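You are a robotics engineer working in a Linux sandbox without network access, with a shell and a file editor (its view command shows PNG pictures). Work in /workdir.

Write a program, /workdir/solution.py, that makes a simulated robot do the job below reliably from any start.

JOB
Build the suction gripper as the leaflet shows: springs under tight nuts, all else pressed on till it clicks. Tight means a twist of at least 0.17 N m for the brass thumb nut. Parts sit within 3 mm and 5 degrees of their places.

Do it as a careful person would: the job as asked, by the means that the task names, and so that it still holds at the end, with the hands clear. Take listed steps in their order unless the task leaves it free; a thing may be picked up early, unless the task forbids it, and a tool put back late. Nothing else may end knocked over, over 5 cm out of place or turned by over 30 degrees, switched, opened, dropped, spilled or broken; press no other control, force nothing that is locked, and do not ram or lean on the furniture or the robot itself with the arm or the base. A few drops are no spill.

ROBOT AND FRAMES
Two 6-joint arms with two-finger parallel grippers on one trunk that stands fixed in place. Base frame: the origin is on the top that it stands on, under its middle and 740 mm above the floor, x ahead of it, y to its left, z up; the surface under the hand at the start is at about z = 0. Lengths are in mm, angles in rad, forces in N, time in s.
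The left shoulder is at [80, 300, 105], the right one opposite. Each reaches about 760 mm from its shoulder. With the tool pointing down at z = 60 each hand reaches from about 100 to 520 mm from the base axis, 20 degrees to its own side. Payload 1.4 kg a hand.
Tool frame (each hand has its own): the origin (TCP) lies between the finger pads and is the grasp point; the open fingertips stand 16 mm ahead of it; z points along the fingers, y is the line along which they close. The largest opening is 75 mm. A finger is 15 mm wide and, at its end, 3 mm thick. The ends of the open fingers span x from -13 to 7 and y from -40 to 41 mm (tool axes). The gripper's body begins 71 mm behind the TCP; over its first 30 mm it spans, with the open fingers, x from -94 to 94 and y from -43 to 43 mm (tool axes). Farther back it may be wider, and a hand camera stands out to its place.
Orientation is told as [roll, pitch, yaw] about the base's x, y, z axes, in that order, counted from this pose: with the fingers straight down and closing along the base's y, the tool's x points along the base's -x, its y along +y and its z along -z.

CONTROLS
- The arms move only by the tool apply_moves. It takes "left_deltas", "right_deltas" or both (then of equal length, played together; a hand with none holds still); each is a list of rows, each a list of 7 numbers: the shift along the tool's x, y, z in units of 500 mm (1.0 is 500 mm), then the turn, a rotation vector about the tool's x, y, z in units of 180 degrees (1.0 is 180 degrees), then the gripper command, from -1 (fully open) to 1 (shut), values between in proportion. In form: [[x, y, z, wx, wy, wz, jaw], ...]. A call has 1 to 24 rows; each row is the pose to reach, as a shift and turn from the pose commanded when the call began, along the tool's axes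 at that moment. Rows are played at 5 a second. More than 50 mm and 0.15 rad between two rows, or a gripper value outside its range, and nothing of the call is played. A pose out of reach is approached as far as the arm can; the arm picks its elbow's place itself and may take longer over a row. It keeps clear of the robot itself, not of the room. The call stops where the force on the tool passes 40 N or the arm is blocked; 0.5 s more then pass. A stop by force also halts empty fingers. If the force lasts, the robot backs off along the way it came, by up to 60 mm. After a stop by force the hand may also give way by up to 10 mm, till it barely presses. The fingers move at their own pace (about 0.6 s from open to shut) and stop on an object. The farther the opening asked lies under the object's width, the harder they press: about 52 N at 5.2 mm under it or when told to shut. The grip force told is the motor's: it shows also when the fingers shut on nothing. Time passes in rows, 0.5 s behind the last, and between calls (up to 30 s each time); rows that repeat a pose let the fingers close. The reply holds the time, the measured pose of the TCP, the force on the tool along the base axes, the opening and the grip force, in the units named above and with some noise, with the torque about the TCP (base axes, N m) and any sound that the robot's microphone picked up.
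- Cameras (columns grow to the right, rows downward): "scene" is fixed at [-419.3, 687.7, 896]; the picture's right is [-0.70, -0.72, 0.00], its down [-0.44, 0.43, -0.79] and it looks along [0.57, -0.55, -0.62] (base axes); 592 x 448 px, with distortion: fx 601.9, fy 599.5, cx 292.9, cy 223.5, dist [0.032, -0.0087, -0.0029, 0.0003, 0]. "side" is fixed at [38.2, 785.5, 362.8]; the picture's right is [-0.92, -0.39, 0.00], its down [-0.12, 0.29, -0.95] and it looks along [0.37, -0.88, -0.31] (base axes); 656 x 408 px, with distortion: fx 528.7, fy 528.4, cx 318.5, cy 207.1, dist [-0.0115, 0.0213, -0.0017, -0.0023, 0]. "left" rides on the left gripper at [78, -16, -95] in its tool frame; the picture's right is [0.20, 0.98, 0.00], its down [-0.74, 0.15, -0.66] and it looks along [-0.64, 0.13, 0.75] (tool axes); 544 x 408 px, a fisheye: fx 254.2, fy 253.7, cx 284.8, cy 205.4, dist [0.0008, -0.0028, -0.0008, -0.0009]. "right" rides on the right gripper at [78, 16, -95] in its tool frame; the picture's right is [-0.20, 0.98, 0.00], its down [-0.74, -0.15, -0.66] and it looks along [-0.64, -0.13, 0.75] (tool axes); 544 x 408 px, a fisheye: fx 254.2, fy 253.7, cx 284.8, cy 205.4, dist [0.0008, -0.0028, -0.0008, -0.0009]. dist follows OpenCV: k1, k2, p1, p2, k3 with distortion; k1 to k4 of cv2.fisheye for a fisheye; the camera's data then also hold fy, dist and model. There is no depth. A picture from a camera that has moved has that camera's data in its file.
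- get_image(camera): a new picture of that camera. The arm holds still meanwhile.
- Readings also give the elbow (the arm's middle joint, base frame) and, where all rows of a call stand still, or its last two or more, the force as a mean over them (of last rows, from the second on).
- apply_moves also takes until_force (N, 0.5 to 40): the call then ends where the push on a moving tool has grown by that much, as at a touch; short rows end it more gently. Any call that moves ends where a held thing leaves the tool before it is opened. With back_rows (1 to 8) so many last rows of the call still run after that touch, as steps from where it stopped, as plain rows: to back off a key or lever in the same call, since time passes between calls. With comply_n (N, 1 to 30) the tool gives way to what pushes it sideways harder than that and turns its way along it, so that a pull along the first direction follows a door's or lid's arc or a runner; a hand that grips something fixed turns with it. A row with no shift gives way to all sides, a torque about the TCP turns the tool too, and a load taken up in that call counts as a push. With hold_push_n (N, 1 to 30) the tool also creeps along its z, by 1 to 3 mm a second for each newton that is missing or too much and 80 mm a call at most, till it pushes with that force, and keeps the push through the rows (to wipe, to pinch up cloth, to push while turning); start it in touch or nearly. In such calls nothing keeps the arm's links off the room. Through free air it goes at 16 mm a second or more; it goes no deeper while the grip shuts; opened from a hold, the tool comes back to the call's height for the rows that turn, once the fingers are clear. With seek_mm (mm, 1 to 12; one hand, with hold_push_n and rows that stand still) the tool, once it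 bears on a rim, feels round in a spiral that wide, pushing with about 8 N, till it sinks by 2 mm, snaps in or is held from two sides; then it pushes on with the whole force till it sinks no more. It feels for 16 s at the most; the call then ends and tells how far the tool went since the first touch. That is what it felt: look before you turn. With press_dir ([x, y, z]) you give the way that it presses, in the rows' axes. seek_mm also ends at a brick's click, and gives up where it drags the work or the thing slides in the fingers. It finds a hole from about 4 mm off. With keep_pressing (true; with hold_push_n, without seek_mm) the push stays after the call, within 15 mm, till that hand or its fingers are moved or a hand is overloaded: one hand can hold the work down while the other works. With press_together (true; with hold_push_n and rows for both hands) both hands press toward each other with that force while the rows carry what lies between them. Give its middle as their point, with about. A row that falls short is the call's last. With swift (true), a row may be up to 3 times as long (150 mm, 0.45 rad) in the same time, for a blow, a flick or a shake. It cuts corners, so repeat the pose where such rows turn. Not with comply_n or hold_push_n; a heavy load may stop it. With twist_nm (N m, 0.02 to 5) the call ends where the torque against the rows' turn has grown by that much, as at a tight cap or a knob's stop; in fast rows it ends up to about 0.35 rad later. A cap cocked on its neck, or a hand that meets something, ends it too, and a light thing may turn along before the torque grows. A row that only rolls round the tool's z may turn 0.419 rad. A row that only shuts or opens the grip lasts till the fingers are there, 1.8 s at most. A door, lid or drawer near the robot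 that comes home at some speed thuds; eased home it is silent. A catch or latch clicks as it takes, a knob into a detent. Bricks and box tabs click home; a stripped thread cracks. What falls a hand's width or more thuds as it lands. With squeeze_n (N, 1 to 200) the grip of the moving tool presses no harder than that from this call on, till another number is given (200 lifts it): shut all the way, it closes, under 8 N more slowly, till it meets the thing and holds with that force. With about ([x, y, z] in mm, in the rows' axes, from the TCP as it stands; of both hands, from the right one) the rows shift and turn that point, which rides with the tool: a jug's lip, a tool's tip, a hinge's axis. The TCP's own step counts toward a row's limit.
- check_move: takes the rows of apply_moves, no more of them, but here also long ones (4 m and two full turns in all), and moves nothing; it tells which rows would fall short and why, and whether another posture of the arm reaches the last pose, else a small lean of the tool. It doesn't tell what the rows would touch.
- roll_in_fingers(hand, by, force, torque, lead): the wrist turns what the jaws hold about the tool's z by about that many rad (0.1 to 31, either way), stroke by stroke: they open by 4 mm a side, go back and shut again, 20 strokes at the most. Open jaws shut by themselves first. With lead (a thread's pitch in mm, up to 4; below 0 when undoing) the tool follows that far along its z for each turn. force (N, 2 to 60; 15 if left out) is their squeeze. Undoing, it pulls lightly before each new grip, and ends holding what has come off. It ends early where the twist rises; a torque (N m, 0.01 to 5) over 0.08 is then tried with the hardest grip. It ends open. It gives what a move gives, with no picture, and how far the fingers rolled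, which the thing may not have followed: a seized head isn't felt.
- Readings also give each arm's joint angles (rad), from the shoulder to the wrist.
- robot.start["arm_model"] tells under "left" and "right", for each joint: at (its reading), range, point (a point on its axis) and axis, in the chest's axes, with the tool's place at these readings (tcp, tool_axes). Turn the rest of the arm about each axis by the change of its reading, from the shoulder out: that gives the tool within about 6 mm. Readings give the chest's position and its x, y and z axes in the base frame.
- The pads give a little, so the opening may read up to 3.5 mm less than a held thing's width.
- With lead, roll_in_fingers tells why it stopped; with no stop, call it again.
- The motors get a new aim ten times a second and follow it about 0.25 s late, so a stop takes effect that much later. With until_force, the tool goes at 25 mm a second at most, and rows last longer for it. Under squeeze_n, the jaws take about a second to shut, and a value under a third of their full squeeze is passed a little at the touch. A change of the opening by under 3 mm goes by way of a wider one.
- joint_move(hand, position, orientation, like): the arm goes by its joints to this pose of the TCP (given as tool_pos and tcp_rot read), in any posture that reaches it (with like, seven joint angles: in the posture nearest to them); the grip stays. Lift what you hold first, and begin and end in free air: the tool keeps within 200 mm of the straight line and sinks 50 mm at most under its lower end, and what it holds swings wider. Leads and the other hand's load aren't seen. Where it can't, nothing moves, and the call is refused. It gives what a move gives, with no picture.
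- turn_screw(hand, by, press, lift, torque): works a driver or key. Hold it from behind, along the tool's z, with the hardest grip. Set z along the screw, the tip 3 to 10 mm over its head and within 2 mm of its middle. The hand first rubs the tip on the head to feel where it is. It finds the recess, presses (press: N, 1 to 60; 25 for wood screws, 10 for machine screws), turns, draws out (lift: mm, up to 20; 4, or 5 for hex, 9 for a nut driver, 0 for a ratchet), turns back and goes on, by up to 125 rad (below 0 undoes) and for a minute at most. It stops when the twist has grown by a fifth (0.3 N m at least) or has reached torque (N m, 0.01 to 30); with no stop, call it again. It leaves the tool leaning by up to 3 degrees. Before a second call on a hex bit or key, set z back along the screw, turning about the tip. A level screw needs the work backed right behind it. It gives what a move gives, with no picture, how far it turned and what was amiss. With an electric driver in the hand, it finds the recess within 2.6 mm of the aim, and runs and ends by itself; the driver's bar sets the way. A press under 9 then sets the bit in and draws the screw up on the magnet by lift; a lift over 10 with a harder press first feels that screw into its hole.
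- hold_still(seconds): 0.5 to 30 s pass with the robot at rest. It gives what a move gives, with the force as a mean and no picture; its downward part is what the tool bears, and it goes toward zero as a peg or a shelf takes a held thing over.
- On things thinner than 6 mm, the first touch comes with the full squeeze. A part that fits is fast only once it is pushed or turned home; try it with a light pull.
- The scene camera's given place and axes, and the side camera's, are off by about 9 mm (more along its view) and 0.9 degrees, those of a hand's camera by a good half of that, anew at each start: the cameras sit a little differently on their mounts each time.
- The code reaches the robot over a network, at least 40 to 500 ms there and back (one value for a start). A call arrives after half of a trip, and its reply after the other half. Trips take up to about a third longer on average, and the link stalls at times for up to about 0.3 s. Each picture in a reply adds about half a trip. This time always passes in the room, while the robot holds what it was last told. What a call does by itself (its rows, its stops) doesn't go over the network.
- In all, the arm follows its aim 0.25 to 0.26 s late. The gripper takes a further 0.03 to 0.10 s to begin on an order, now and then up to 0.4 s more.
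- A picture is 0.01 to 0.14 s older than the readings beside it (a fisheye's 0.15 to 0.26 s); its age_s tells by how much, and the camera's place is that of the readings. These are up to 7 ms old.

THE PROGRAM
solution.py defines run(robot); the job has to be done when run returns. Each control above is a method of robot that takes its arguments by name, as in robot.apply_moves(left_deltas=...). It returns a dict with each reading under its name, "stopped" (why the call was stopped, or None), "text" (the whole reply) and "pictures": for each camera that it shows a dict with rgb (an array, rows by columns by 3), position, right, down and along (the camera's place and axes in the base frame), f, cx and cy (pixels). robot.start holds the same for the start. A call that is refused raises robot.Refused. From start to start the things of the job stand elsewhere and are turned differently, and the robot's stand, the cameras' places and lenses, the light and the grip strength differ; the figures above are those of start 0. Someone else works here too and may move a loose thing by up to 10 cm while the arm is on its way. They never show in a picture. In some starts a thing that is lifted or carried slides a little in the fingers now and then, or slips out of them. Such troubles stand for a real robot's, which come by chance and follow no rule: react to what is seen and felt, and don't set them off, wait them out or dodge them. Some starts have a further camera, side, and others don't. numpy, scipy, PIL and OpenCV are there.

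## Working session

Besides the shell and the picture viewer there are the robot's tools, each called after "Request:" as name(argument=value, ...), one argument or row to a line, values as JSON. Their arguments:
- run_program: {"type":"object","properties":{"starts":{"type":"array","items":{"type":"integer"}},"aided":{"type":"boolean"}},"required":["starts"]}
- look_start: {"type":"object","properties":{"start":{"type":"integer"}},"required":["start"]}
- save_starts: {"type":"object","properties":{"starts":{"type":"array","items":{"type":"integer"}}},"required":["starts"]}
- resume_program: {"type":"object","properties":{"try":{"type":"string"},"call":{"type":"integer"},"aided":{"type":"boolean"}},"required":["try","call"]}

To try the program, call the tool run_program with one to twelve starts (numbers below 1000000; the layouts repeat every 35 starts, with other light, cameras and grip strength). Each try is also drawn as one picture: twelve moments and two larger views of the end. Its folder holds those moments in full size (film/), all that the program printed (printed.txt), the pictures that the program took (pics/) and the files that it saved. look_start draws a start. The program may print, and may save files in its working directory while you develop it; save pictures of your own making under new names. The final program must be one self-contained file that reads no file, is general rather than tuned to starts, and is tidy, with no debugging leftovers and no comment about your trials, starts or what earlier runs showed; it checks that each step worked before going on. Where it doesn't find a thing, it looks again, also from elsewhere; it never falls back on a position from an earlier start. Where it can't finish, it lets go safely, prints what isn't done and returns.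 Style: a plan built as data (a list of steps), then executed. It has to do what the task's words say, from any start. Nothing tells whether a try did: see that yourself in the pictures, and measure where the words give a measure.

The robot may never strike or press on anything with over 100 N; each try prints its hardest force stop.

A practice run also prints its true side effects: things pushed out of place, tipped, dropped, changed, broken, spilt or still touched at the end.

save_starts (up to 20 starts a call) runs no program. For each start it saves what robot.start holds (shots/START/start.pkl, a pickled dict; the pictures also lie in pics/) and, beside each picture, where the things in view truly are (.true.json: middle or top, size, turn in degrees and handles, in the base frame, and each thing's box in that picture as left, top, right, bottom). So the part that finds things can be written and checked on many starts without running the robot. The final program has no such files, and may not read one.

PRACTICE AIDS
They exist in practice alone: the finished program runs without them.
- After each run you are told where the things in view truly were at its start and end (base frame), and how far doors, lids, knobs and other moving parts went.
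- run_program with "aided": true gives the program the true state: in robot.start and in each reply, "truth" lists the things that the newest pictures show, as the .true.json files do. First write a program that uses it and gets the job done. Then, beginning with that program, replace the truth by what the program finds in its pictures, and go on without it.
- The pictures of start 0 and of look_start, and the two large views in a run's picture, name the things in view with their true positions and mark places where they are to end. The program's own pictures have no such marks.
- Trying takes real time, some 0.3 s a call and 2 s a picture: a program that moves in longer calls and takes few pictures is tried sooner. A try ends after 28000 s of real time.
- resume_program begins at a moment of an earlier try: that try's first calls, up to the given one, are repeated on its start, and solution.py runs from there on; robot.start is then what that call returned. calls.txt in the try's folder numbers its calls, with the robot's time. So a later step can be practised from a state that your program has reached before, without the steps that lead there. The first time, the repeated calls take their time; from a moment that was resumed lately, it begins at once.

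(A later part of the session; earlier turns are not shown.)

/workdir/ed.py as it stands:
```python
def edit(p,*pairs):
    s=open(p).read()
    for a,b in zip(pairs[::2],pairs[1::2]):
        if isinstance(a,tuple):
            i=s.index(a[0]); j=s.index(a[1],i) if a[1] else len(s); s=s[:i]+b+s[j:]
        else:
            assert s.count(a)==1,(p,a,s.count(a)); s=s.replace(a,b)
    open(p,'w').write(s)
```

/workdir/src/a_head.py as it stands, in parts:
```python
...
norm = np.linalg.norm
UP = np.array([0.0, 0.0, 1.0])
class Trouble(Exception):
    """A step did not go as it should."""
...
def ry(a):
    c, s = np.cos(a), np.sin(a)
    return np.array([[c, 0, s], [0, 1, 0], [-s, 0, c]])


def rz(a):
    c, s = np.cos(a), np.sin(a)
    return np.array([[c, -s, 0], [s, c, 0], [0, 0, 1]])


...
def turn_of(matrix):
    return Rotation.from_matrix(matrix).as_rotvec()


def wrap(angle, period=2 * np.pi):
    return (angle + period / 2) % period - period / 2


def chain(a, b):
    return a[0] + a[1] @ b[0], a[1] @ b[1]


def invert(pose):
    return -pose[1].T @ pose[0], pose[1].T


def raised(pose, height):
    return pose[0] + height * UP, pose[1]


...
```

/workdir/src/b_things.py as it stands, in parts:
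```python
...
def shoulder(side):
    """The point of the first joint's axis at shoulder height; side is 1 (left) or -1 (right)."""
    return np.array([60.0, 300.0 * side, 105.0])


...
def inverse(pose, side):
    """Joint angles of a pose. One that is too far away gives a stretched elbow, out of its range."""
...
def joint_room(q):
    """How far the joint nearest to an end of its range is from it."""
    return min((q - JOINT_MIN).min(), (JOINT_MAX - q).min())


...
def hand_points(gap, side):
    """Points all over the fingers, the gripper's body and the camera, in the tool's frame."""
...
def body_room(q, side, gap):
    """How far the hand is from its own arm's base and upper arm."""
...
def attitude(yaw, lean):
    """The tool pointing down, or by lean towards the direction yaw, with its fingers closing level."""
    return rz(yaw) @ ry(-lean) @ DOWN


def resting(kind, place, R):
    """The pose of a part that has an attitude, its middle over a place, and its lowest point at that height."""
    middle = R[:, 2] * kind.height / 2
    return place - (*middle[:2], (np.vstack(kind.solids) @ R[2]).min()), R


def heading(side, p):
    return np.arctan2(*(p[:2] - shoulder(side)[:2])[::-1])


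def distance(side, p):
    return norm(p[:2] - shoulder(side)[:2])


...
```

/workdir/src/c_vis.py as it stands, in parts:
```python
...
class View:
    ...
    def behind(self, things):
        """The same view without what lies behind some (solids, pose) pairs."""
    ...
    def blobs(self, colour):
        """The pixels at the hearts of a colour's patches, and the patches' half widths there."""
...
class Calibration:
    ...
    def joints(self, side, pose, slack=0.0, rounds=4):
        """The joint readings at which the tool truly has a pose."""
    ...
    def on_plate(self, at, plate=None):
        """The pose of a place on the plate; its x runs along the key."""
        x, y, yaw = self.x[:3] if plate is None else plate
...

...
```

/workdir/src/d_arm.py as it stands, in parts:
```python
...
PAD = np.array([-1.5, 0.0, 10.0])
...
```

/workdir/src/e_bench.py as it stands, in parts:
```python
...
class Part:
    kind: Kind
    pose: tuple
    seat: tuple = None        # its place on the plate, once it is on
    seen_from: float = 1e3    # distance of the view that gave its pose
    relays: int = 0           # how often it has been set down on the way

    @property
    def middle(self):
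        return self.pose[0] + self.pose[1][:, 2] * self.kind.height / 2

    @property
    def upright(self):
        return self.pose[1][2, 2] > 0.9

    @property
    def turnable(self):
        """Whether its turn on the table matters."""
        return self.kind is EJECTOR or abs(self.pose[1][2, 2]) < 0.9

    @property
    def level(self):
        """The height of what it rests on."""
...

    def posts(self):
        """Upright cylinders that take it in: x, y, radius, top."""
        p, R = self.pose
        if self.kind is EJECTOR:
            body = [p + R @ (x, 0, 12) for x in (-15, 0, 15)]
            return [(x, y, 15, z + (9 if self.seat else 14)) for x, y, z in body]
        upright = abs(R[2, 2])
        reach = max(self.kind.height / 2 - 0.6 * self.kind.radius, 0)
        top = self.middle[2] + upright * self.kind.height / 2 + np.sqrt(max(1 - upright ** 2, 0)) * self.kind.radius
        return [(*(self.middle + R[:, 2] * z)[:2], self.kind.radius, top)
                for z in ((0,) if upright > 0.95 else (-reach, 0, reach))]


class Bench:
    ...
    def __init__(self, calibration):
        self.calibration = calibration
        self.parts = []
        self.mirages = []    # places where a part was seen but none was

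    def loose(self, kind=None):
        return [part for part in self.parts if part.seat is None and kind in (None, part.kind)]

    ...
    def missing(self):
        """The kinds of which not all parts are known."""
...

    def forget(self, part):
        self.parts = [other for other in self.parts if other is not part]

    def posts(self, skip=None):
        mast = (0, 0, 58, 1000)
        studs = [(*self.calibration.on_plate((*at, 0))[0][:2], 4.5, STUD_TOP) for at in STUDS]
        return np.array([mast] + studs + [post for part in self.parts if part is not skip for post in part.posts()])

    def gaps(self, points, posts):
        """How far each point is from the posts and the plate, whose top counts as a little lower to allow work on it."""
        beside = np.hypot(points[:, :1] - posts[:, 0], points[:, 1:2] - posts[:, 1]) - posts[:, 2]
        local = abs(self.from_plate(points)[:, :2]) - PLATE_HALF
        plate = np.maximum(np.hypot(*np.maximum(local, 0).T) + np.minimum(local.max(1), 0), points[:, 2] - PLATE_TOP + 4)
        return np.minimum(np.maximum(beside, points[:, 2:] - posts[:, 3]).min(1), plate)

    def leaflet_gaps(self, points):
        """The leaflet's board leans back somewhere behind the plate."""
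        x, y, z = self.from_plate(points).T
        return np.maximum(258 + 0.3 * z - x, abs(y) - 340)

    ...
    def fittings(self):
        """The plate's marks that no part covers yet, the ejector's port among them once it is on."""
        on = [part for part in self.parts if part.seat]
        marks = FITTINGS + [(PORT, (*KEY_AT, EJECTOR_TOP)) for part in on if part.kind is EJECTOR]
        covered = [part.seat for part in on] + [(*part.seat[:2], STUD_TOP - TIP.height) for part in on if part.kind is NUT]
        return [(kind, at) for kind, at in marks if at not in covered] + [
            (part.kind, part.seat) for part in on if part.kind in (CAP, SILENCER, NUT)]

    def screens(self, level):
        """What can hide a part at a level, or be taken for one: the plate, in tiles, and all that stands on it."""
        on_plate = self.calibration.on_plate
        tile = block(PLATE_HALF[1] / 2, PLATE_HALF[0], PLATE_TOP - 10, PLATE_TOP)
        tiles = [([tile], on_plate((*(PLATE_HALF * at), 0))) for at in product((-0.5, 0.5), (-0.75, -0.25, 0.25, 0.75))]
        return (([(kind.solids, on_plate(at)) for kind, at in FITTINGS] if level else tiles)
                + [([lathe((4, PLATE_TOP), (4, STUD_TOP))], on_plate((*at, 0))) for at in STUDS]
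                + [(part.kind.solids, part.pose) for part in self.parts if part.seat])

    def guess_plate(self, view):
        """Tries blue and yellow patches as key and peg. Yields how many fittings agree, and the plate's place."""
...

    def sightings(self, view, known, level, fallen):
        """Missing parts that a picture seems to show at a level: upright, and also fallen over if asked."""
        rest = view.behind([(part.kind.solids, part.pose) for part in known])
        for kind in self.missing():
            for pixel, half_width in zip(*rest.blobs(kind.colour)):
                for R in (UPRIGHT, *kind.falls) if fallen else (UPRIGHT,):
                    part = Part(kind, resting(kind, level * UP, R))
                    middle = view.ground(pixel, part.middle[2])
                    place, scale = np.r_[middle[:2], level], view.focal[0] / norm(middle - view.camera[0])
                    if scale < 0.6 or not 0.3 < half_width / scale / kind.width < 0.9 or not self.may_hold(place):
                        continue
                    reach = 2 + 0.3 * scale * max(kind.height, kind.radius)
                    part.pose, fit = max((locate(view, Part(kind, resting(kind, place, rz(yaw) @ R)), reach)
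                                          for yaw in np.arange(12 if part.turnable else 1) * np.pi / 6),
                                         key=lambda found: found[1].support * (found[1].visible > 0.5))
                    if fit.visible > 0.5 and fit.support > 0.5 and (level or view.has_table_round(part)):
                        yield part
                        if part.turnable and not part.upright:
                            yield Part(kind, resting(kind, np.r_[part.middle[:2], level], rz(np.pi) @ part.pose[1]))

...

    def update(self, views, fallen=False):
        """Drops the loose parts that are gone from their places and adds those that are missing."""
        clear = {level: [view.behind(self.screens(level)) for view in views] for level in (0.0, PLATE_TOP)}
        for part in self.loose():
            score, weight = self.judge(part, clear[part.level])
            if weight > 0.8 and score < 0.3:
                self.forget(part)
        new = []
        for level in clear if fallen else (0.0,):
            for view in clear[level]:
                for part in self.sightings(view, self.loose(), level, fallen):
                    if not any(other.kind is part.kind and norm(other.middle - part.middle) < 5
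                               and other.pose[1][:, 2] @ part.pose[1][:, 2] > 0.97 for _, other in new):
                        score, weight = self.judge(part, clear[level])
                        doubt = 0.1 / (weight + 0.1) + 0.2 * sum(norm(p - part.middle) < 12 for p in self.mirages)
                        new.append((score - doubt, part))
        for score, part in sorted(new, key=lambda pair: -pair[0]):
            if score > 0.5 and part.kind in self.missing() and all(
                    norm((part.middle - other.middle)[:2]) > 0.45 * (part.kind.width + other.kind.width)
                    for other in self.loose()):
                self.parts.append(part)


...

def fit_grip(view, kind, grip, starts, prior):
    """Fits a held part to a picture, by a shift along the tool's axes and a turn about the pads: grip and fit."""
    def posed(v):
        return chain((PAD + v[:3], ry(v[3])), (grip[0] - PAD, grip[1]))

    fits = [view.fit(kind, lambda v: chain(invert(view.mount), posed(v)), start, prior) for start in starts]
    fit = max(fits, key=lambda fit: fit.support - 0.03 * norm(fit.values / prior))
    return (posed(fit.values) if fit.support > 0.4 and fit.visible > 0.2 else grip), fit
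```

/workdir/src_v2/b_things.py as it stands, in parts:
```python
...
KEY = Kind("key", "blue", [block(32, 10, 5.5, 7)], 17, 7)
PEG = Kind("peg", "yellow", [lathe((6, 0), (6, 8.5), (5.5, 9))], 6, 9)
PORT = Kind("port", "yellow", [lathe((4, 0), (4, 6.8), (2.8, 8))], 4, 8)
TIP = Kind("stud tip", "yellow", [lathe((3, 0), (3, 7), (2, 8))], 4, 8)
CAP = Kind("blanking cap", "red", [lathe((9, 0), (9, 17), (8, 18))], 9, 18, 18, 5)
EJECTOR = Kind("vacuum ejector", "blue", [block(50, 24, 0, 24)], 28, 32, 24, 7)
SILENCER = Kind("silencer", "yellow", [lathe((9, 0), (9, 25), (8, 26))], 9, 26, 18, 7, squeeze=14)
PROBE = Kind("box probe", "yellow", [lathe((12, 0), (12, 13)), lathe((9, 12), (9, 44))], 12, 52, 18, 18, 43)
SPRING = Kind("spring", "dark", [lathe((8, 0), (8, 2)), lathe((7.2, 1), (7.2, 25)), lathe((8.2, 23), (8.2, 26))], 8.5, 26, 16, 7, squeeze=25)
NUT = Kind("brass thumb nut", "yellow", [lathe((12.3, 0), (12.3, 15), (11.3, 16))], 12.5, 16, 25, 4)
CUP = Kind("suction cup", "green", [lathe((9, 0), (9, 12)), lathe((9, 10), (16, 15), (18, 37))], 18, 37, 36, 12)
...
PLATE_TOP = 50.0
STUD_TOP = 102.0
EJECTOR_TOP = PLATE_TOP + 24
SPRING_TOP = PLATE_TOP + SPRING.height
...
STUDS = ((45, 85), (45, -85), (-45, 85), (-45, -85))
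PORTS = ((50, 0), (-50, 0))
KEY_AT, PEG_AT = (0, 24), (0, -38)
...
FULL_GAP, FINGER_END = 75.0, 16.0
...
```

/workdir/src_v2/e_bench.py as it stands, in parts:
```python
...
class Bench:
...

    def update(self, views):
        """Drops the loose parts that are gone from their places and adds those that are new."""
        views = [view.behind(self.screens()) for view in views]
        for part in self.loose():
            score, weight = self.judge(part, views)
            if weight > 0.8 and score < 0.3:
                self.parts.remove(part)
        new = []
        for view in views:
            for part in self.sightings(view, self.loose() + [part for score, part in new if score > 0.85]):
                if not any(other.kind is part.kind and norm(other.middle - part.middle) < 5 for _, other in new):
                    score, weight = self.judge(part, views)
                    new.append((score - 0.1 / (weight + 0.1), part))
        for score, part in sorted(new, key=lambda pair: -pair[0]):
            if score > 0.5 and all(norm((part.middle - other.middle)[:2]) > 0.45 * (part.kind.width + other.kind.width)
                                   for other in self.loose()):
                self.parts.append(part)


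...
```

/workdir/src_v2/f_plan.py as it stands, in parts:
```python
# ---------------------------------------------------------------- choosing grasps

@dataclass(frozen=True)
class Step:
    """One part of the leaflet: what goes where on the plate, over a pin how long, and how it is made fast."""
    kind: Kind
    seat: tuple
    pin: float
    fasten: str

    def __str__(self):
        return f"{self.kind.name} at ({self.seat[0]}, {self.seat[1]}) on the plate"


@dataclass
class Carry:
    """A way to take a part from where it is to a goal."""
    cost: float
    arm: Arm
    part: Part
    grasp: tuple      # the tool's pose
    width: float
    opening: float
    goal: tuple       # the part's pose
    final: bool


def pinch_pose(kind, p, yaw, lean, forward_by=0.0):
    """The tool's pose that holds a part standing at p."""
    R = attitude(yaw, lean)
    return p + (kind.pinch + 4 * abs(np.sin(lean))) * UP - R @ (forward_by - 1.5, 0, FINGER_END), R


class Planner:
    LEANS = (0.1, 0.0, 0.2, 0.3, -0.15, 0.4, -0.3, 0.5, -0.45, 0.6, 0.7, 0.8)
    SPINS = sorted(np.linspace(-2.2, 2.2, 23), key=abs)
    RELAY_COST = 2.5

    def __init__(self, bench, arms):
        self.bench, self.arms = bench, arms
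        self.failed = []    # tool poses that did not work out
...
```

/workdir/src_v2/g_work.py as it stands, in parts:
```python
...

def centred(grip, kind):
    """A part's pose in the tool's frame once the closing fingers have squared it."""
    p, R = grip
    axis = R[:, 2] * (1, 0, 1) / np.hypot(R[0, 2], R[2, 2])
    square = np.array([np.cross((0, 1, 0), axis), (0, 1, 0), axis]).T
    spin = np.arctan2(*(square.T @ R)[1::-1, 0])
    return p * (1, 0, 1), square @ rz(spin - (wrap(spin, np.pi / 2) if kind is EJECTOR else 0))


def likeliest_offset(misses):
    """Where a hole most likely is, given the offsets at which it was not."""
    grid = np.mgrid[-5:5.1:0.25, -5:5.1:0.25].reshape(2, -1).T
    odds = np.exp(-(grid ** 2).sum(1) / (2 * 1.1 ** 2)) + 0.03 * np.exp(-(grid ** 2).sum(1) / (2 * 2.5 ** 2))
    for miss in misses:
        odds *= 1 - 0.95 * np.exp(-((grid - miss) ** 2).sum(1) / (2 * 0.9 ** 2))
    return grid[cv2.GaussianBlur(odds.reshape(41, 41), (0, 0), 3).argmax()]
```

```bash
cd /workdir; python3 -c "import scipy;print(scipy.__version__)"; grep -h -A1 "before regain" runs/025_start{1,8}/out.txt | cut -c1-330 | head -24; cat st.py | head -30
```

```text
1.16.1
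   before regain r 1039.7 p [176.   94.1  35.7] lag [ -4  10  10 -12   4  -1] F [-1.3 -0.4  0.8] M [-0.04, 0.01, -0.01] gap 0.0 29.1 stopped in row 1 (right hand): the held thing left the tool; the commanded pose is now the measured one ['stopped in row 1 (right hand): the held thing left the tool; the commanded pose is now the 
   regain r 1040.7 p [176.1  94.2  35.7] lag [0 0 0 0 0 0] F [-0.2 -0.8 -0.4] M [-0.02, -0.01, 0.0] gap 0.0 29.5  
--
   before regain l 1809.5 p [493.9 297.5 164.1] lag [ 844 -311  561 -116  -32  -24] F [-2.8  0.6 -1. ] M [-0.08, 0.01, 0.02] gap 0.0 6.3 stopped in row 12 (left hand): the held thing left the tool; the commanded pose is now the measured one ['heard: thud', 'stopped in row 12 (left hand): the held thing left the tool; the command
   regain l 1810.5 p [495.  299.5 166.6] lag [ 4 -2  8  0 -1 -1] F [ 0.9 -0.6  1.3] M [0.03, 0.02, 0.01] gap 0.0 6.3  
--
   before regain r 1074.8 p [ 298.6 -367.   158.6] lag [ 814   31    3  -75  -31 -168] F [-1.  -2.1 -1.5] M [0.2, -0.02, -0.03] gap 0.0 11.9 stopped in row 11 (right hand): the held thing left the tool; the commanded pose is now the measured one ['heard: thud', 'stopped in row 11 (right hand): the held thing left the tool; the c
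   regain r 1075.7 p [ 298.8 -366.9  158.1] lag [ 3 -1 -2  1  0  0] F [-0.3  0.5  0.7] M [0.02, -0.02, 0.0] gap 0.0 11.5  
import sys,glob,re
for d in sorted(glob.glob(f'runs/{sys.argv[1]}*')):
    L=open(d+'/out.txt').read().split('\n'); out=[]; n=0; g=''
    for l in L:
        if l.startswith('>> pick'): n=0
        if l.startswith('push (3, 9, 2.2)'): n+=1
        if l.startswith('grip'):
            m=re.search(r'true-est \[(.*?)\] tilt (\d+)',l); 
            if m: v=[float(x) for x in m[1].split()]; g='%.1f,%.1f,%.1f/%s'%(*v,m[2]) if abs(v[0])+abs(v[1])<30 else '?'
        if l.startswith('DONE'): out.append('%s:%d(%s)'%(l.split(' at ')[0].split()[-1][:3],n,g))
        if l.startswith('>> report'): out.append('[%s %d(%s)]'%(l[10:40],n,g))
    print(d[5:],' '.join(out))
```

```bash
cd /workdir; python3 - <<'E'
from ed import edit
edit('src/e_bench.py',
'''    seen_from: float = 1e3 ''','''    fast: bool = False        # whether it is known to be home there
    seen_from: float = 1e3 ''',
'''        self.mirages = []    # places where a part was seen but none was
''','''        self.mirages = []    # places where a part was seen but none was
        self.upset = {}      # the kinds of which a part may have fallen over, with its likeliest axis
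''',
('    def forget(self, part):','    def gaps('),'''    def forget(self, part):
        self.parts = [other for other in self.parts if other is not part]

    def lose(self, part, axis=0 * UP):
        """Forgets a part that may now lie in any attitude."""
        self.forget(part)
        self.upset[part.kind] = axis

    def posts(self, *skip):
        robot = [(0, 0, 58, 1000)] + [(*shoulder(side)[:2], 55, 110) for side in (1, -1)]
        studs = [(*self.calibration.on_plate((*at, 0))[0][:2], 4.5, STUD_TOP) for at in STUDS]
        return np.array(robot + studs + [post for part in self.parts if part not in skip for post in part.posts()])

    @property
    def top(self):
        """The height of the tallest thing on the table."""
        return max([STUD_TOP] + [part.top for part in self.parts])

''',
'''    def posts(self):
        """Upright''','''    @property
    def top(self):
        return max(post[3] for post in self.posts())

    def posts(self):
        """Upright''',
'''for part in on if part.kind is EJECTOR]''','''for part in on if part.fast and part.kind is EJECTOR]''',
'''for part in on if part.kind in (CAP, SILENCER, NUT)]''','''for part in on if part.fast and part.kind in (CAP, SILENCER, NUT)]''',
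'''    def screens(self, level):''','''    def screens(self, level, *skip):''',
'''for part in self.parts if part.seat])

    def guess''','''for part in self.parts if part.seat and part not in skip])

    def guess''',
('    def sightings(','                    part = Part(kind, resting(kind, level'),'''    def sightings(self, view, level):
        """Missing parts that a picture seems to show at a level."""
        rest = view.behind([(part.kind.solids, part.pose) for part in self.loose()])
        for kind in self.missing():
            attitudes = (UPRIGHT, *kind.falls) if kind in self.upset else () if level else (UPRIGHT,)
            for pixel, half_width in zip(*rest.blobs(kind.colour)):
                for R in attitudes:
''',
'def update(self, views, fallen=False):','def update(self, views):',
'''        for level in clear if fallen else (0.0,):
            for view in clear[level]:
                for part in self.sightings(view, self.loose(), level, fallen):
''','''        for level in clear if self.missing() else ():
            for view in clear[level]:
                for part in self.sightings(view, level):
''',
'''                        new.append((score - doubt, part))''','''                        likely = 0.04 * part.pose[1][:, 2] @ self.upset.get(part.kind, 0 * UP)
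                        new.append((score + likely - doubt, part))''',
('def fit_grip(',None),'''def centred(grip, kind):
    """A part's pose in the tool's frame once the closing fingers have squared it, and its width between them."""
    p, R = grip
    middle, across = (p + R[:, 2] * kind.height / 2) * (1, 0, 1), R[1] * (1, 1, 0)
    flats = kind is EJECTOR or abs(R[1, 2]) > 0.7
    if flats:
        across = R[1] * (abs(R[1]) == abs(R[1]).max())
    R = Rotation.align_vectors([(0, 1, 0)], [R @ across])[0].as_matrix() @ R
    width = np.ptp(np.vstack(kind.solids) @ R[1]) if flats else kind.width
    return (middle - R[:, 2] * kind.height / 2, R), width


def fit_grip(view, kind, grip, starts, prior):
    """Fits a held part to a picture, by a shift along the tool's axes and a turn about the pads: grip and change."""
    def posed(v):
        return chain((PAD + v[:3], ry(v[3])), (grip[0] - PAD, grip[1]))

    fits = [view.fit(kind, lambda v: chain(invert(view.mount), posed(v)), start, prior) for start in starts]
    fit = max(fits, key=lambda fit: fit.support - 0.03 * norm(fit.values / prior))
    change = fit.values * (fit.support > 0.4 and fit.visible > 0.2)
    return posed(change), change


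def first_grip(view, kind, grip):
    """Where a part is that the fingers have just closed on."""
    return fit_grip(view, kind, grip, [(x, 0, 0, 0) for x in range(-6, 7, 3)], (3, 0.5, 3, 1e-4))[0]


def later_grip(view, kind, grip):
    """Where a part is that may have slid or tipped in the fingers. A slight tip is put down to the picture."""
    starts = [(0, 0, z, tip) for z, tip in product(range(-6, 16, 3), (0, 0.3, -0.3))]
    tipped, change = fit_grip(view, kind, grip, starts, (1.2, 0.5, 4, 0.15))
    if abs(change[3]) > 0.09:
        return tipped
    return fit_grip(view, kind, grip, [change * (1, 1, 1, 0)], (2, 0.5, 4, 1e-4))[0]
''')
open('src/f_plan.py','w').write('''# ---------------------------------------------------------------- choosing grasps

@dataclass(frozen=True)
class Step:
    """One part of the leaflet: what goes where on the plate, over a pin how long, and how it is made fast."""
    kind: Kind
    seat: tuple
    pin: float
    fastening: str

    def __str__(self):
        return f"{self.kind.name} at ({self.seat[0]}, {self.seat[1]}) on the plate"


@dataclass
class Carry:
    """A way to take a part from where it is to a goal."""
    cost: float
    arm: Arm
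    part: Part
    grasp: tuple      # the tool's pose
    opening: float
    goal: tuple       # the part's pose
    final: bool


LEAN_BACK, LEAN_AHEAD = -0.68, 0.7    # beyond these, fingers or camera meet the table before the fingertips do


def pinch_pose(kind, p, yaw, lean, forward_by=0.0):
    """The tool's pose that holds a part standing at p."""
    R = attitude(yaw, lean)
    return p + (kind.pinch + 4 * abs(np.sin(lean))) * UP - R @ (forward_by - 1.5, 0, FINGER_END), R


def bearing(vector):
    return np.arctan2(vector[1], vector[0])


class Planner:
    LEANS = (0.1, 0.0, 0.2, 0.3, -0.15, 0.4, -0.3, 0.5, -0.45, 0.6, 0.7, 0.8)
    TIPPING_LEANS = (LEAN_AHEAD, LEAN_BACK, 0.55, -0.55, 0.3, -0.3, 0.0)
    SPINS = sorted(np.linspace(-2.2, 2.2, 23), key=abs)
    RELAY_COST = 2.5

    def __init__(self, bench, arms):
        self.bench, self.arms = bench, arms
        self.failed = []    # tool poses that did not work out

    def cost(self, arm, pose, opening, posts, rise):
        """How awkward it is to come straight down to a pose from rise above it."""
        if joint_room(inverse(pose, arm.side)) < -0.15:
            return np.inf
        q = arm.joints(pose, 1)
        room = min(joint_room(q), joint_room(arm.joints(raised(pose, rise), 1)))
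        if room < 0.05:
            return np.inf
        points = hand_points(opening, arm.side) @ pose[1].T + pose[0]
        clear = min(self.bench.gaps(points, posts).min(), body_room(q, arm.side, opening) + 4, points[60:, 2].min())
        if clear < 1.5:
            return np.inf
        tried = sum(norm(p - pose[0]) < 25 and norm(turn_of(R.T @ pose[1])) < 0.3 for p, R in self.failed)
        return (max(10 - clear, 0) ** 2 / 12 + 5 * max(0.15 - room, 0) + 4 * tried
                + max(10 - self.bench.leaflet_gaps(points).min(), 0) / 5
                + max(distance(arm.side, pose[0]) - 420, 0) / 200)

    def holds(self, arm, kind, pose, lean, posts, rise, spare):
        """The best way to hold a standing part, for each of its widths: width -> (cost, yaw, tool pose, opening)."""
        p, R = pose
        ahead = heading(arm.side, p)
        if kind is EJECTOR:
            ways = [(wrap(bearing(R[:, 0]) + k * np.pi / 2 - ahead), 50 if k % 2 else kind.width) for k in range(4)]
        else:
            ways = [(spin, kind.width) for spin in self.SPINS]
        best = {}
        for spin, width in ways:
            for penalty, extra, forward_by in ((0, spare, 0), (0.8, 11, 0), (1.3, 11, 4)):
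                penalty += 0.15 * spin ** 2 + 0.5 * (width > kind.width)
                if penalty < best.get(width, (np.inf,))[0]:
                    tool, opening = pinch_pose(kind, p, ahead + spin, lean, forward_by), min(width + extra, FULL_GAP)
                    cost = penalty + self.cost(arm, tool, opening, posts, rise)
                    if cost < best.get(width, (np.inf,))[0]:
                        best[width] = cost, ahead + spin, tool, opening
        return best

    def carry(self, arm, part, goal, rise, final, limit):
        """The best way for an arm to take a standing part to a goal, if one costs less than limit."""
        if max(distance(arm.side, part.pose[0]), distance(arm.side, goal[0])) > 720:
            return None
        posts, best = self.bench.posts(part), None
        for lean in self.LEANS:
            leaning = (10 if final else 5) * (lean - 0.1) ** 2
            if leaning >= limit:
                continue
            puts = self.holds(arm, part.kind, goal, lean, posts, rise, 14)
            takes = puts and self.holds(arm, part.kind, part.pose, lean, posts, part.kind.height, 20)
            for width in puts.keys() & takes.keys():
                (take, yaw, grasp, opening), (put, new_yaw, _, _) = takes[width], puts[width]
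                if leaning + take + put < limit:
                    limit = leaning + take + put
                    best = Carry(limit, arm, part, grasp, opening, (goal[0], rz(new_yaw - yaw) @ part.pose[1]), final)
        return best

    def free_spots(self, part, sides):
        """Places on the table near a part, with room around them, that suit the given arms; the best first."""
        spots = np.array(list(product(range(130, 500, 15), range(-480, 481, 15), (0,))), float)
        room = np.minimum(self.bench.gaps(spots, self.bench.posts(part)), self.bench.leaflet_gaps(spots) - 40)
        cost = np.maximum((75 if part.upright else 110) - room, 0) ** 2 + norm(spots - part.middle, axis=1)
        for side in sides:
            far = norm((spots - shoulder(side))[:, :2], axis=1)
            cost += 0.2 * np.maximum(far - 380, 0) ** 2 + np.maximum(250 - far, 0) ** 2
        chosen = []
        for spot in spots[np.argsort(cost)[:150]]:
            if all(norm(spot - other) > 40 for other in chosen):
                chosen.append(spot)
        return chosen[:4]

    def relay(self, arm, part, taker, limit):
        """The best way to set a part down where the taker can pick it up easily."""
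        for spot in self.free_spots(part, {arm.side, taker.side}):
            way = self.carry(arm, part, (spot, rz(heading(taker.side, spot))), part.kind.height, False, limit)
            if way:
                return way
        return None

    def takes(self, arm, part, posts):
        """Ways to take hold of a fallen part at its middle: cost, tool pose, opening."""
        axis = part.pose[1][:, 2]
        first = heading(arm.side, part.middle) if abs(axis[2]) > 0.9 else bearing(axis)
        for quarter, skew, lean in product(range(4), (0, 0.4, -0.4), self.TIPPING_LEANS):
            R = attitude(first + quarter * np.pi / 2 + skew, lean)
            beyond = np.clip((part.middle[2] - part.level - 1 - 6 * abs(np.sin(lean))) / np.cos(lean), 0, 8)
            grasp = part.middle - R[:, 2] * (FINGER_END - beyond), R
            span = np.ptp(np.vstack(part.kind.solids) @ part.pose[1].T @ R[:, 1])
            skewed = 8 * abs(skew) * part.turnable
            for penalty, opening in ((0, round(span) + 18), (1.5, round(span) + 9)):
                cost = skewed + penalty + self.cost(arm, grasp, min(opening, FULL_GAP), posts, 25)
                if cost < np.inf:
                    yield cost, grasp, min(opening, FULL_GAP)

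    def landings(self, arm, kind, grip, spots):
        """Poses in which a held part can be left, upright or else so that it can be righted next: cost, pose."""
        for spot, spin, lean in product(spots, (1.3, -1.3, 0.8, -0.8, 1.7, -1.7, 0.0), self.TIPPING_LEANS):
            R = attitude(spin, lean) @ grip[1]
            tilt = np.arccos(np.clip(R[2, 2], -1, 1))
            quarters = round(tilt / (np.pi / 2))
            rocking = abs(tilt - quarters * np.pi / 2)
            if rocking < 0.36:
                cost = 12 * quarters + 12 * rocking + 8 * R[0, 2] ** 2
                yield cost, resting(kind, spot, rz(heading(arm.side, spot)) @ R)

    def righting(self, arm, part, limit):
        """The best way for an arm to bring a fallen part nearer to standing, if one costs less than limit."""
        posts, spots, best = self.bench.posts(part), self.free_spots(part, {arm.side}), None
        for take, grasp, opening in sorted(self.takes(arm, part, posts), key=lambda way: way[0]):
            grip = centred(chain(invert(grasp), part.pose), part.kind)[0]
            for put, goal in sorted(self.landings(arm, part.kind, grip, spots), key=lambda way: way[0]):
                if take + put >= limit:
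                    break
                cost = take + put + self.cost(arm, chain(goal, invert(grip)), opening, posts, 25) / 2
                if cost < limit:
                    limit, best = cost, Carry(cost, arm, part, grasp, opening, goal, False)
        return best

    def best(self, step, parts):
        """The best carry for one of some parts: to the seat, by way of the table if that is much easier, or upright."""
        seat, best = self.bench.calibration.on_plate(step.seat), None
        taker = min(self.arms, key=lambda arm: distance(arm.side, seat[0]))
        standing = [part for part in parts if part.upright]
        for arm, part in product(self.arms, standing):
            best = self.carry(arm, part, seat, step.pin + 14, True, best.cost if best else np.inf) or best
        for arm, part in product(self.arms, standing):
            extra = self.RELAY_COST * (1 + 3 * part.relays)
            if not best or best.cost > extra:
                way = self.relay(arm, part, taker, best.cost - extra if best else np.inf)
                if way:
                    best, way.cost = way, way.cost + extra
        for arm, part in product(self.arms, [] if best else parts):
            if not part.upright:
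                best = self.righting(arm, part, best.cost if best else np.inf) or best
        return best

    def choose(self, step):
        """The next carry for a step. Parts that have fallen over or onto the plate go first."""
        parts = self.bench.loose(step.kind)
        strays = [part for part in parts if part.level or not part.upright]
        carry = self.best(step, strays) or self.best(step, [part for part in parts if part not in strays])
        if not carry:
            for part in parts:
                self.bench.forget(part)
            raise Trouble(f"no {step.kind.name} within reach")
        return carry

    def stroke(self, nut):
        """The arm and the tool poses for the longest clockwise stroke round a nut on its stud."""
        posts, p, ways = self.bench.posts(nut), nut.pose[0], []
        for arm, lean in product(self.arms, (0.2, 0.1, 0.3)):
            poses = [pinch_pose(NUT, p, heading(arm.side, p) + spin, lean) for spin in np.linspace(1.8, -1.8, 11)]
            costs = [self.cost(arm, pose, NUT.width + 20, posts, 0) for pose in poses]
            for first, last in product(range(11), repeat=2):
                if last > first + 1:
                    ways.append((last - first - max(costs[first:last + 1]) - abs(lean - 0.2), arm, poses[first:last + 1]))
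        worth, arm, poses = max(ways, key=lambda way: way[0])
        if worth == -np.inf:
            raise Trouble("no arm can turn the nut")
        return arm, poses

    def top_press(self, part):
        """The arm, tool pose and opening to press on a part's top. On the ejector the fingers straddle the silencer."""
        opening, height = {EJECTOR: (34, EJECTOR_TOP - PLATE_TOP), CUP: (22, 32)}.get(part.kind, (0, part.kind.height))
        posts = self.bench.posts(*[other for other in self.bench.parts if other.seat and other.seat[:2] == part.seat[:2]])
        turns, ways = (np.pi / 2, -np.pi / 2) if part.kind is EJECTOR else np.arange(12) * np.pi / 6, []
        for arm, yaw, lean in product(self.arms, turns, (0.0, 0.2, -0.2, 0.35)):
            R = attitude(bearing(part.pose[1][:, 0]) + yaw, lean)
            pose = part.pose[0] + height * UP - FINGER_END * R[:, 2], R
            ways.append((self.cost(arm, pose, opening, posts, 30) + abs(lean), arm, pose))
        cost, arm, pose = min(ways, key=lambda way: way[0])
        if cost == np.inf:
            raise Trouble(f"no arm can press on the {part.kind.name}")
        return arm, pose, opening


def leaflet_steps(bench):
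    """The leaflet as a list. Of like seats, those far from the parts come first, while there is most choice."""
    def each(kind, places, height, pin, fastening):
        parts = [part.middle for part in bench.loose(kind)]
        steps = [Step(kind, (*at, height), pin, fastening) for at in places]
        return sorted(steps, key=lambda s: -sum(abs(p[1] - bench.calibration.on_plate(s.seat)[0][1]) for p in parts))

    return (each(CAP, PORTS, PLATE_TOP, PORT.height, "click")
            + each(EJECTOR, [KEY_AT], PLATE_TOP, KEY.height, "click")
            + each(SILENCER, [KEY_AT], EJECTOR_TOP, PORT.height, "click")
            + each(PROBE, [PEG_AT], PLATE_TOP, PEG.height, "click")
            + each(SPRING, STUDS, PLATE_TOP, STUD_TOP - PLATE_TOP, "slide")
            + each(NUT, STUDS, SPRING_TOP, STUD_TOP - SPRING_TOP, "screw")
            + each(CUP, STUDS, STUD_TOP - TIP.height, TIP.height, "click"))


''')
E
grep -n "push (" runs/025_start2/out.txt | sed -n 1,60p | cut -c1-120
```

```text
92:push (3, 9, 2.2) from [-1.19 -0.28  8.73] off [-1.83 -0.25  8.42]
95:push (3, 9, 2.2) from [-0.54  0.68  8.6 ] off [-0.97  0.63  8.19]
98:push (3, 9, 2.2) from [-0.97 -1.03  8.33] off [-1.15 -1.05  8.44]
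101:push (3, 9, 2.2) from [ 1.5  -1.15  8.61] off [ 1.41 -0.95  8.2 ]
104:push (3, 9, 2.2) from [1.47 0.13 8.71] off [0.77 1.34 1.18]
106:push (9, 15) from [0.77 1.34 1.18] off [ 0.43  1.52 -0.72]
131:push (3, 9, 2.2) from [-1.11 -1.09  9.72] off [-1.31 -0.8   9.19]
134:push (3, 9, 2.2) from [ 0.69  0.61 11.59] off [3.83 3.97 9.23]
137:push (3, 9, 2.2) from [-0.99 -0.53  9.44] off [-0.02  0.24  1.91]
139:push (9, 15) from [-0.02  0.24  1.91] off [-0.19  0.1  -0.09]
166:push (3, 9, 2.2) from [-1.92 -0.72  6.98] off [-0.11 -1.97 -1.11]
168:push (9, 15) from [-0.11 -1.97 -1.11] off [-0.26 -1.25 -2.75]
193:push (3, 9, 2.2) from [-1.16  1.56  6.27] off [-1.02  1.7   5.5 ]
195:push (9, 15) from [-1.02  1.7   5.5 ] off [-3.22  4.32  0.76]
197:push (10, 18, 3.0) from [-3.22  4.32  0.76] off [-5.07  6.93 -6.68]
199:push (18, 26) from [-5.07  6.93 -6.68] off [-6.08  8.09 -9.45]
202:push (3, 9, 2.2) from [ 0.36 -0.68  5.51] off [-5.76  7.15 -5.47]
204:push (9, 15) from [-5.76  7.15 -5.47] off [-5.88  7.25 -6.62]
206:push (10, 18, 3.0) from [-5.88  7.25 -6.62] off [-5.62  7.51 -6.95]
208:push (18, 26) from [-5.62  7.51 -6.95] off [-6.58  8.64 -9.36]
211:push (3, 9, 2.2) from [0.14 0.46 5.1 ] off [-5.15  8.16 -5.6 ]
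213:push (9, 15) from [-5.15  8.16 -5.6 ] off [-5.55  8.3  -6.66]
215:push (10, 18, 3.0) from [-5.55  8.3  -6.66] off [-5.51  8.47 -7.12]
217:push (18, 26) from [-5.51  8.47 -7.12] off [-6.51 10.11 -9.42]
220:push (3, 9, 2.2) from [-1.48  0.47  3.94] off [-3.03  2.76 -5.77]
222:push (9, 15) from [-3.03  2.76 -5.77] off [-2.82  2.76 -6.81]
224:push (10, 18, 3.0) from [-2.82  2.76 -6.81] off [-2.84  2.81 -7.16]
226:push (18, 26) from [-2.84  2.81 -7.16] off [-3.87  4.56 -9.46]
229:push (3, 9, 2.2) from [ 1.2  -1.35  4.46] off [-4.5   6.61 -5.64]
231:push (9, 15) from [-4.5   6.61 -5.64] off [-4.34  6.98 -6.59]
233:push (10, 18, 3.0) from [-4.34  6.98 -6.59] off [-4.4   7.02 -6.99]
235:push (18, 26) from [-4.4   7.02 -6.99] off [-5.45  8.56 -9.41]
238:push (3, 9, 2.2) from [-0.16 -1.67  3.12] off [-5.28  7.09 -5.59]
240:push (9, 15) from [-5.28  7.09 -5.59] off [-5.49  7.19 -6.73]
242:push (10, 18, 3.0) from [-5.49  7.19 -6.73] off [-5.6   7.32 -7.19]
244:push (18, 26) from [-5.6   7.32 -7.19] off [-6.54  8.6  -9.58]
247:push (3, 9, 2.2) from [-0.19  0.94  4.27] off [-4.79  6.67 -5.66]
249:push (9, 15) from [-4.79  6.67 -5.66] off [-4.72  7.05 -6.57]
251:push (10, 18, 3.0) from [-4.72  7.05 -6.57] off [-4.65  7.24 -6.98]
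253:push (18, 26) from [-4.65  7.24 -6.98] off [-5.66  8.71 -9.41]
256:push (3, 9, 2.2) from [ 1.34 -0.02  3.9 ] off [-3.38  6.22 -5.33]
258:push (9, 15) from [-3.38  6.22 -5.33] off [-3.39  6.79 -6.87]
260:push (10, 18, 3.0) from [-3.39  6.79 -6.87] off [-3.29  7.   -7.25]
262:push (18, 26) from [-3.29  7.   -7.25] off [-4.44  8.64 -9.37]
265:push (3, 9, 2.2) from [-0.72 -0.06  4.23] off [-7.01  7.05 -5.62]
267:push (9, 15) from [-7.01  7.05 -5.62] off [-7.33  6.75 -6.66]
269:push (10, 18, 3.0) from [-7.33  6.75 -6.66] off [-7.52  6.7  -6.98]
271:push (18, 26) from [-7.52  6.7  -6.98] off [-8.48  8.11 -9.49]
274:push (3, 9, 2.2) from [1.68 0.45 3.99] off [-3.05  8.16 -5.55]
276:push (9, 15) from [-3.05  8.16 -5.55] off [-2.86  8.45 -6.65]
278:push (10, 18, 3.0) from [-2.86  8.45 -6.65] off [-2.89  8.52 -7.12]
280:push (18, 26) from [-2.89  8.52 -7.12] off [-3.82 10.16 -9.34]
283:push (3, 9, 2.2) from [-0.61 -1.39  4.21] off [-5.62  4.41 -5.6 ]
285:push (9, 15) from [-5.62  4.41 -5.6 ] off [-5.46  4.85 -6.72]
287:push (10, 18, 3.0) from [-5.46  4.85 -6.72] off [-5.64  5.02 -7.  ]
289:push (18, 26) from [-5.64  5.02 -7.  ] off [-6.85  6.59 -9.6 ]
292:push (3, 9, 2.2) from [-0.08  1.45  4.83] off [-5.58  6.64 -5.79]
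294:push (9, 15) from [-5.58  6.64 -5.79] off [-5.54  7.08 -6.51]
296:push (10, 18, 3.0) from [-5.54  7.08 -6.51] off [-6.52  6.48 -6.96]
298:push (18, 26) from [-6.52  6.48 -6.96] off [-7.48  7.91 -9.36]
```

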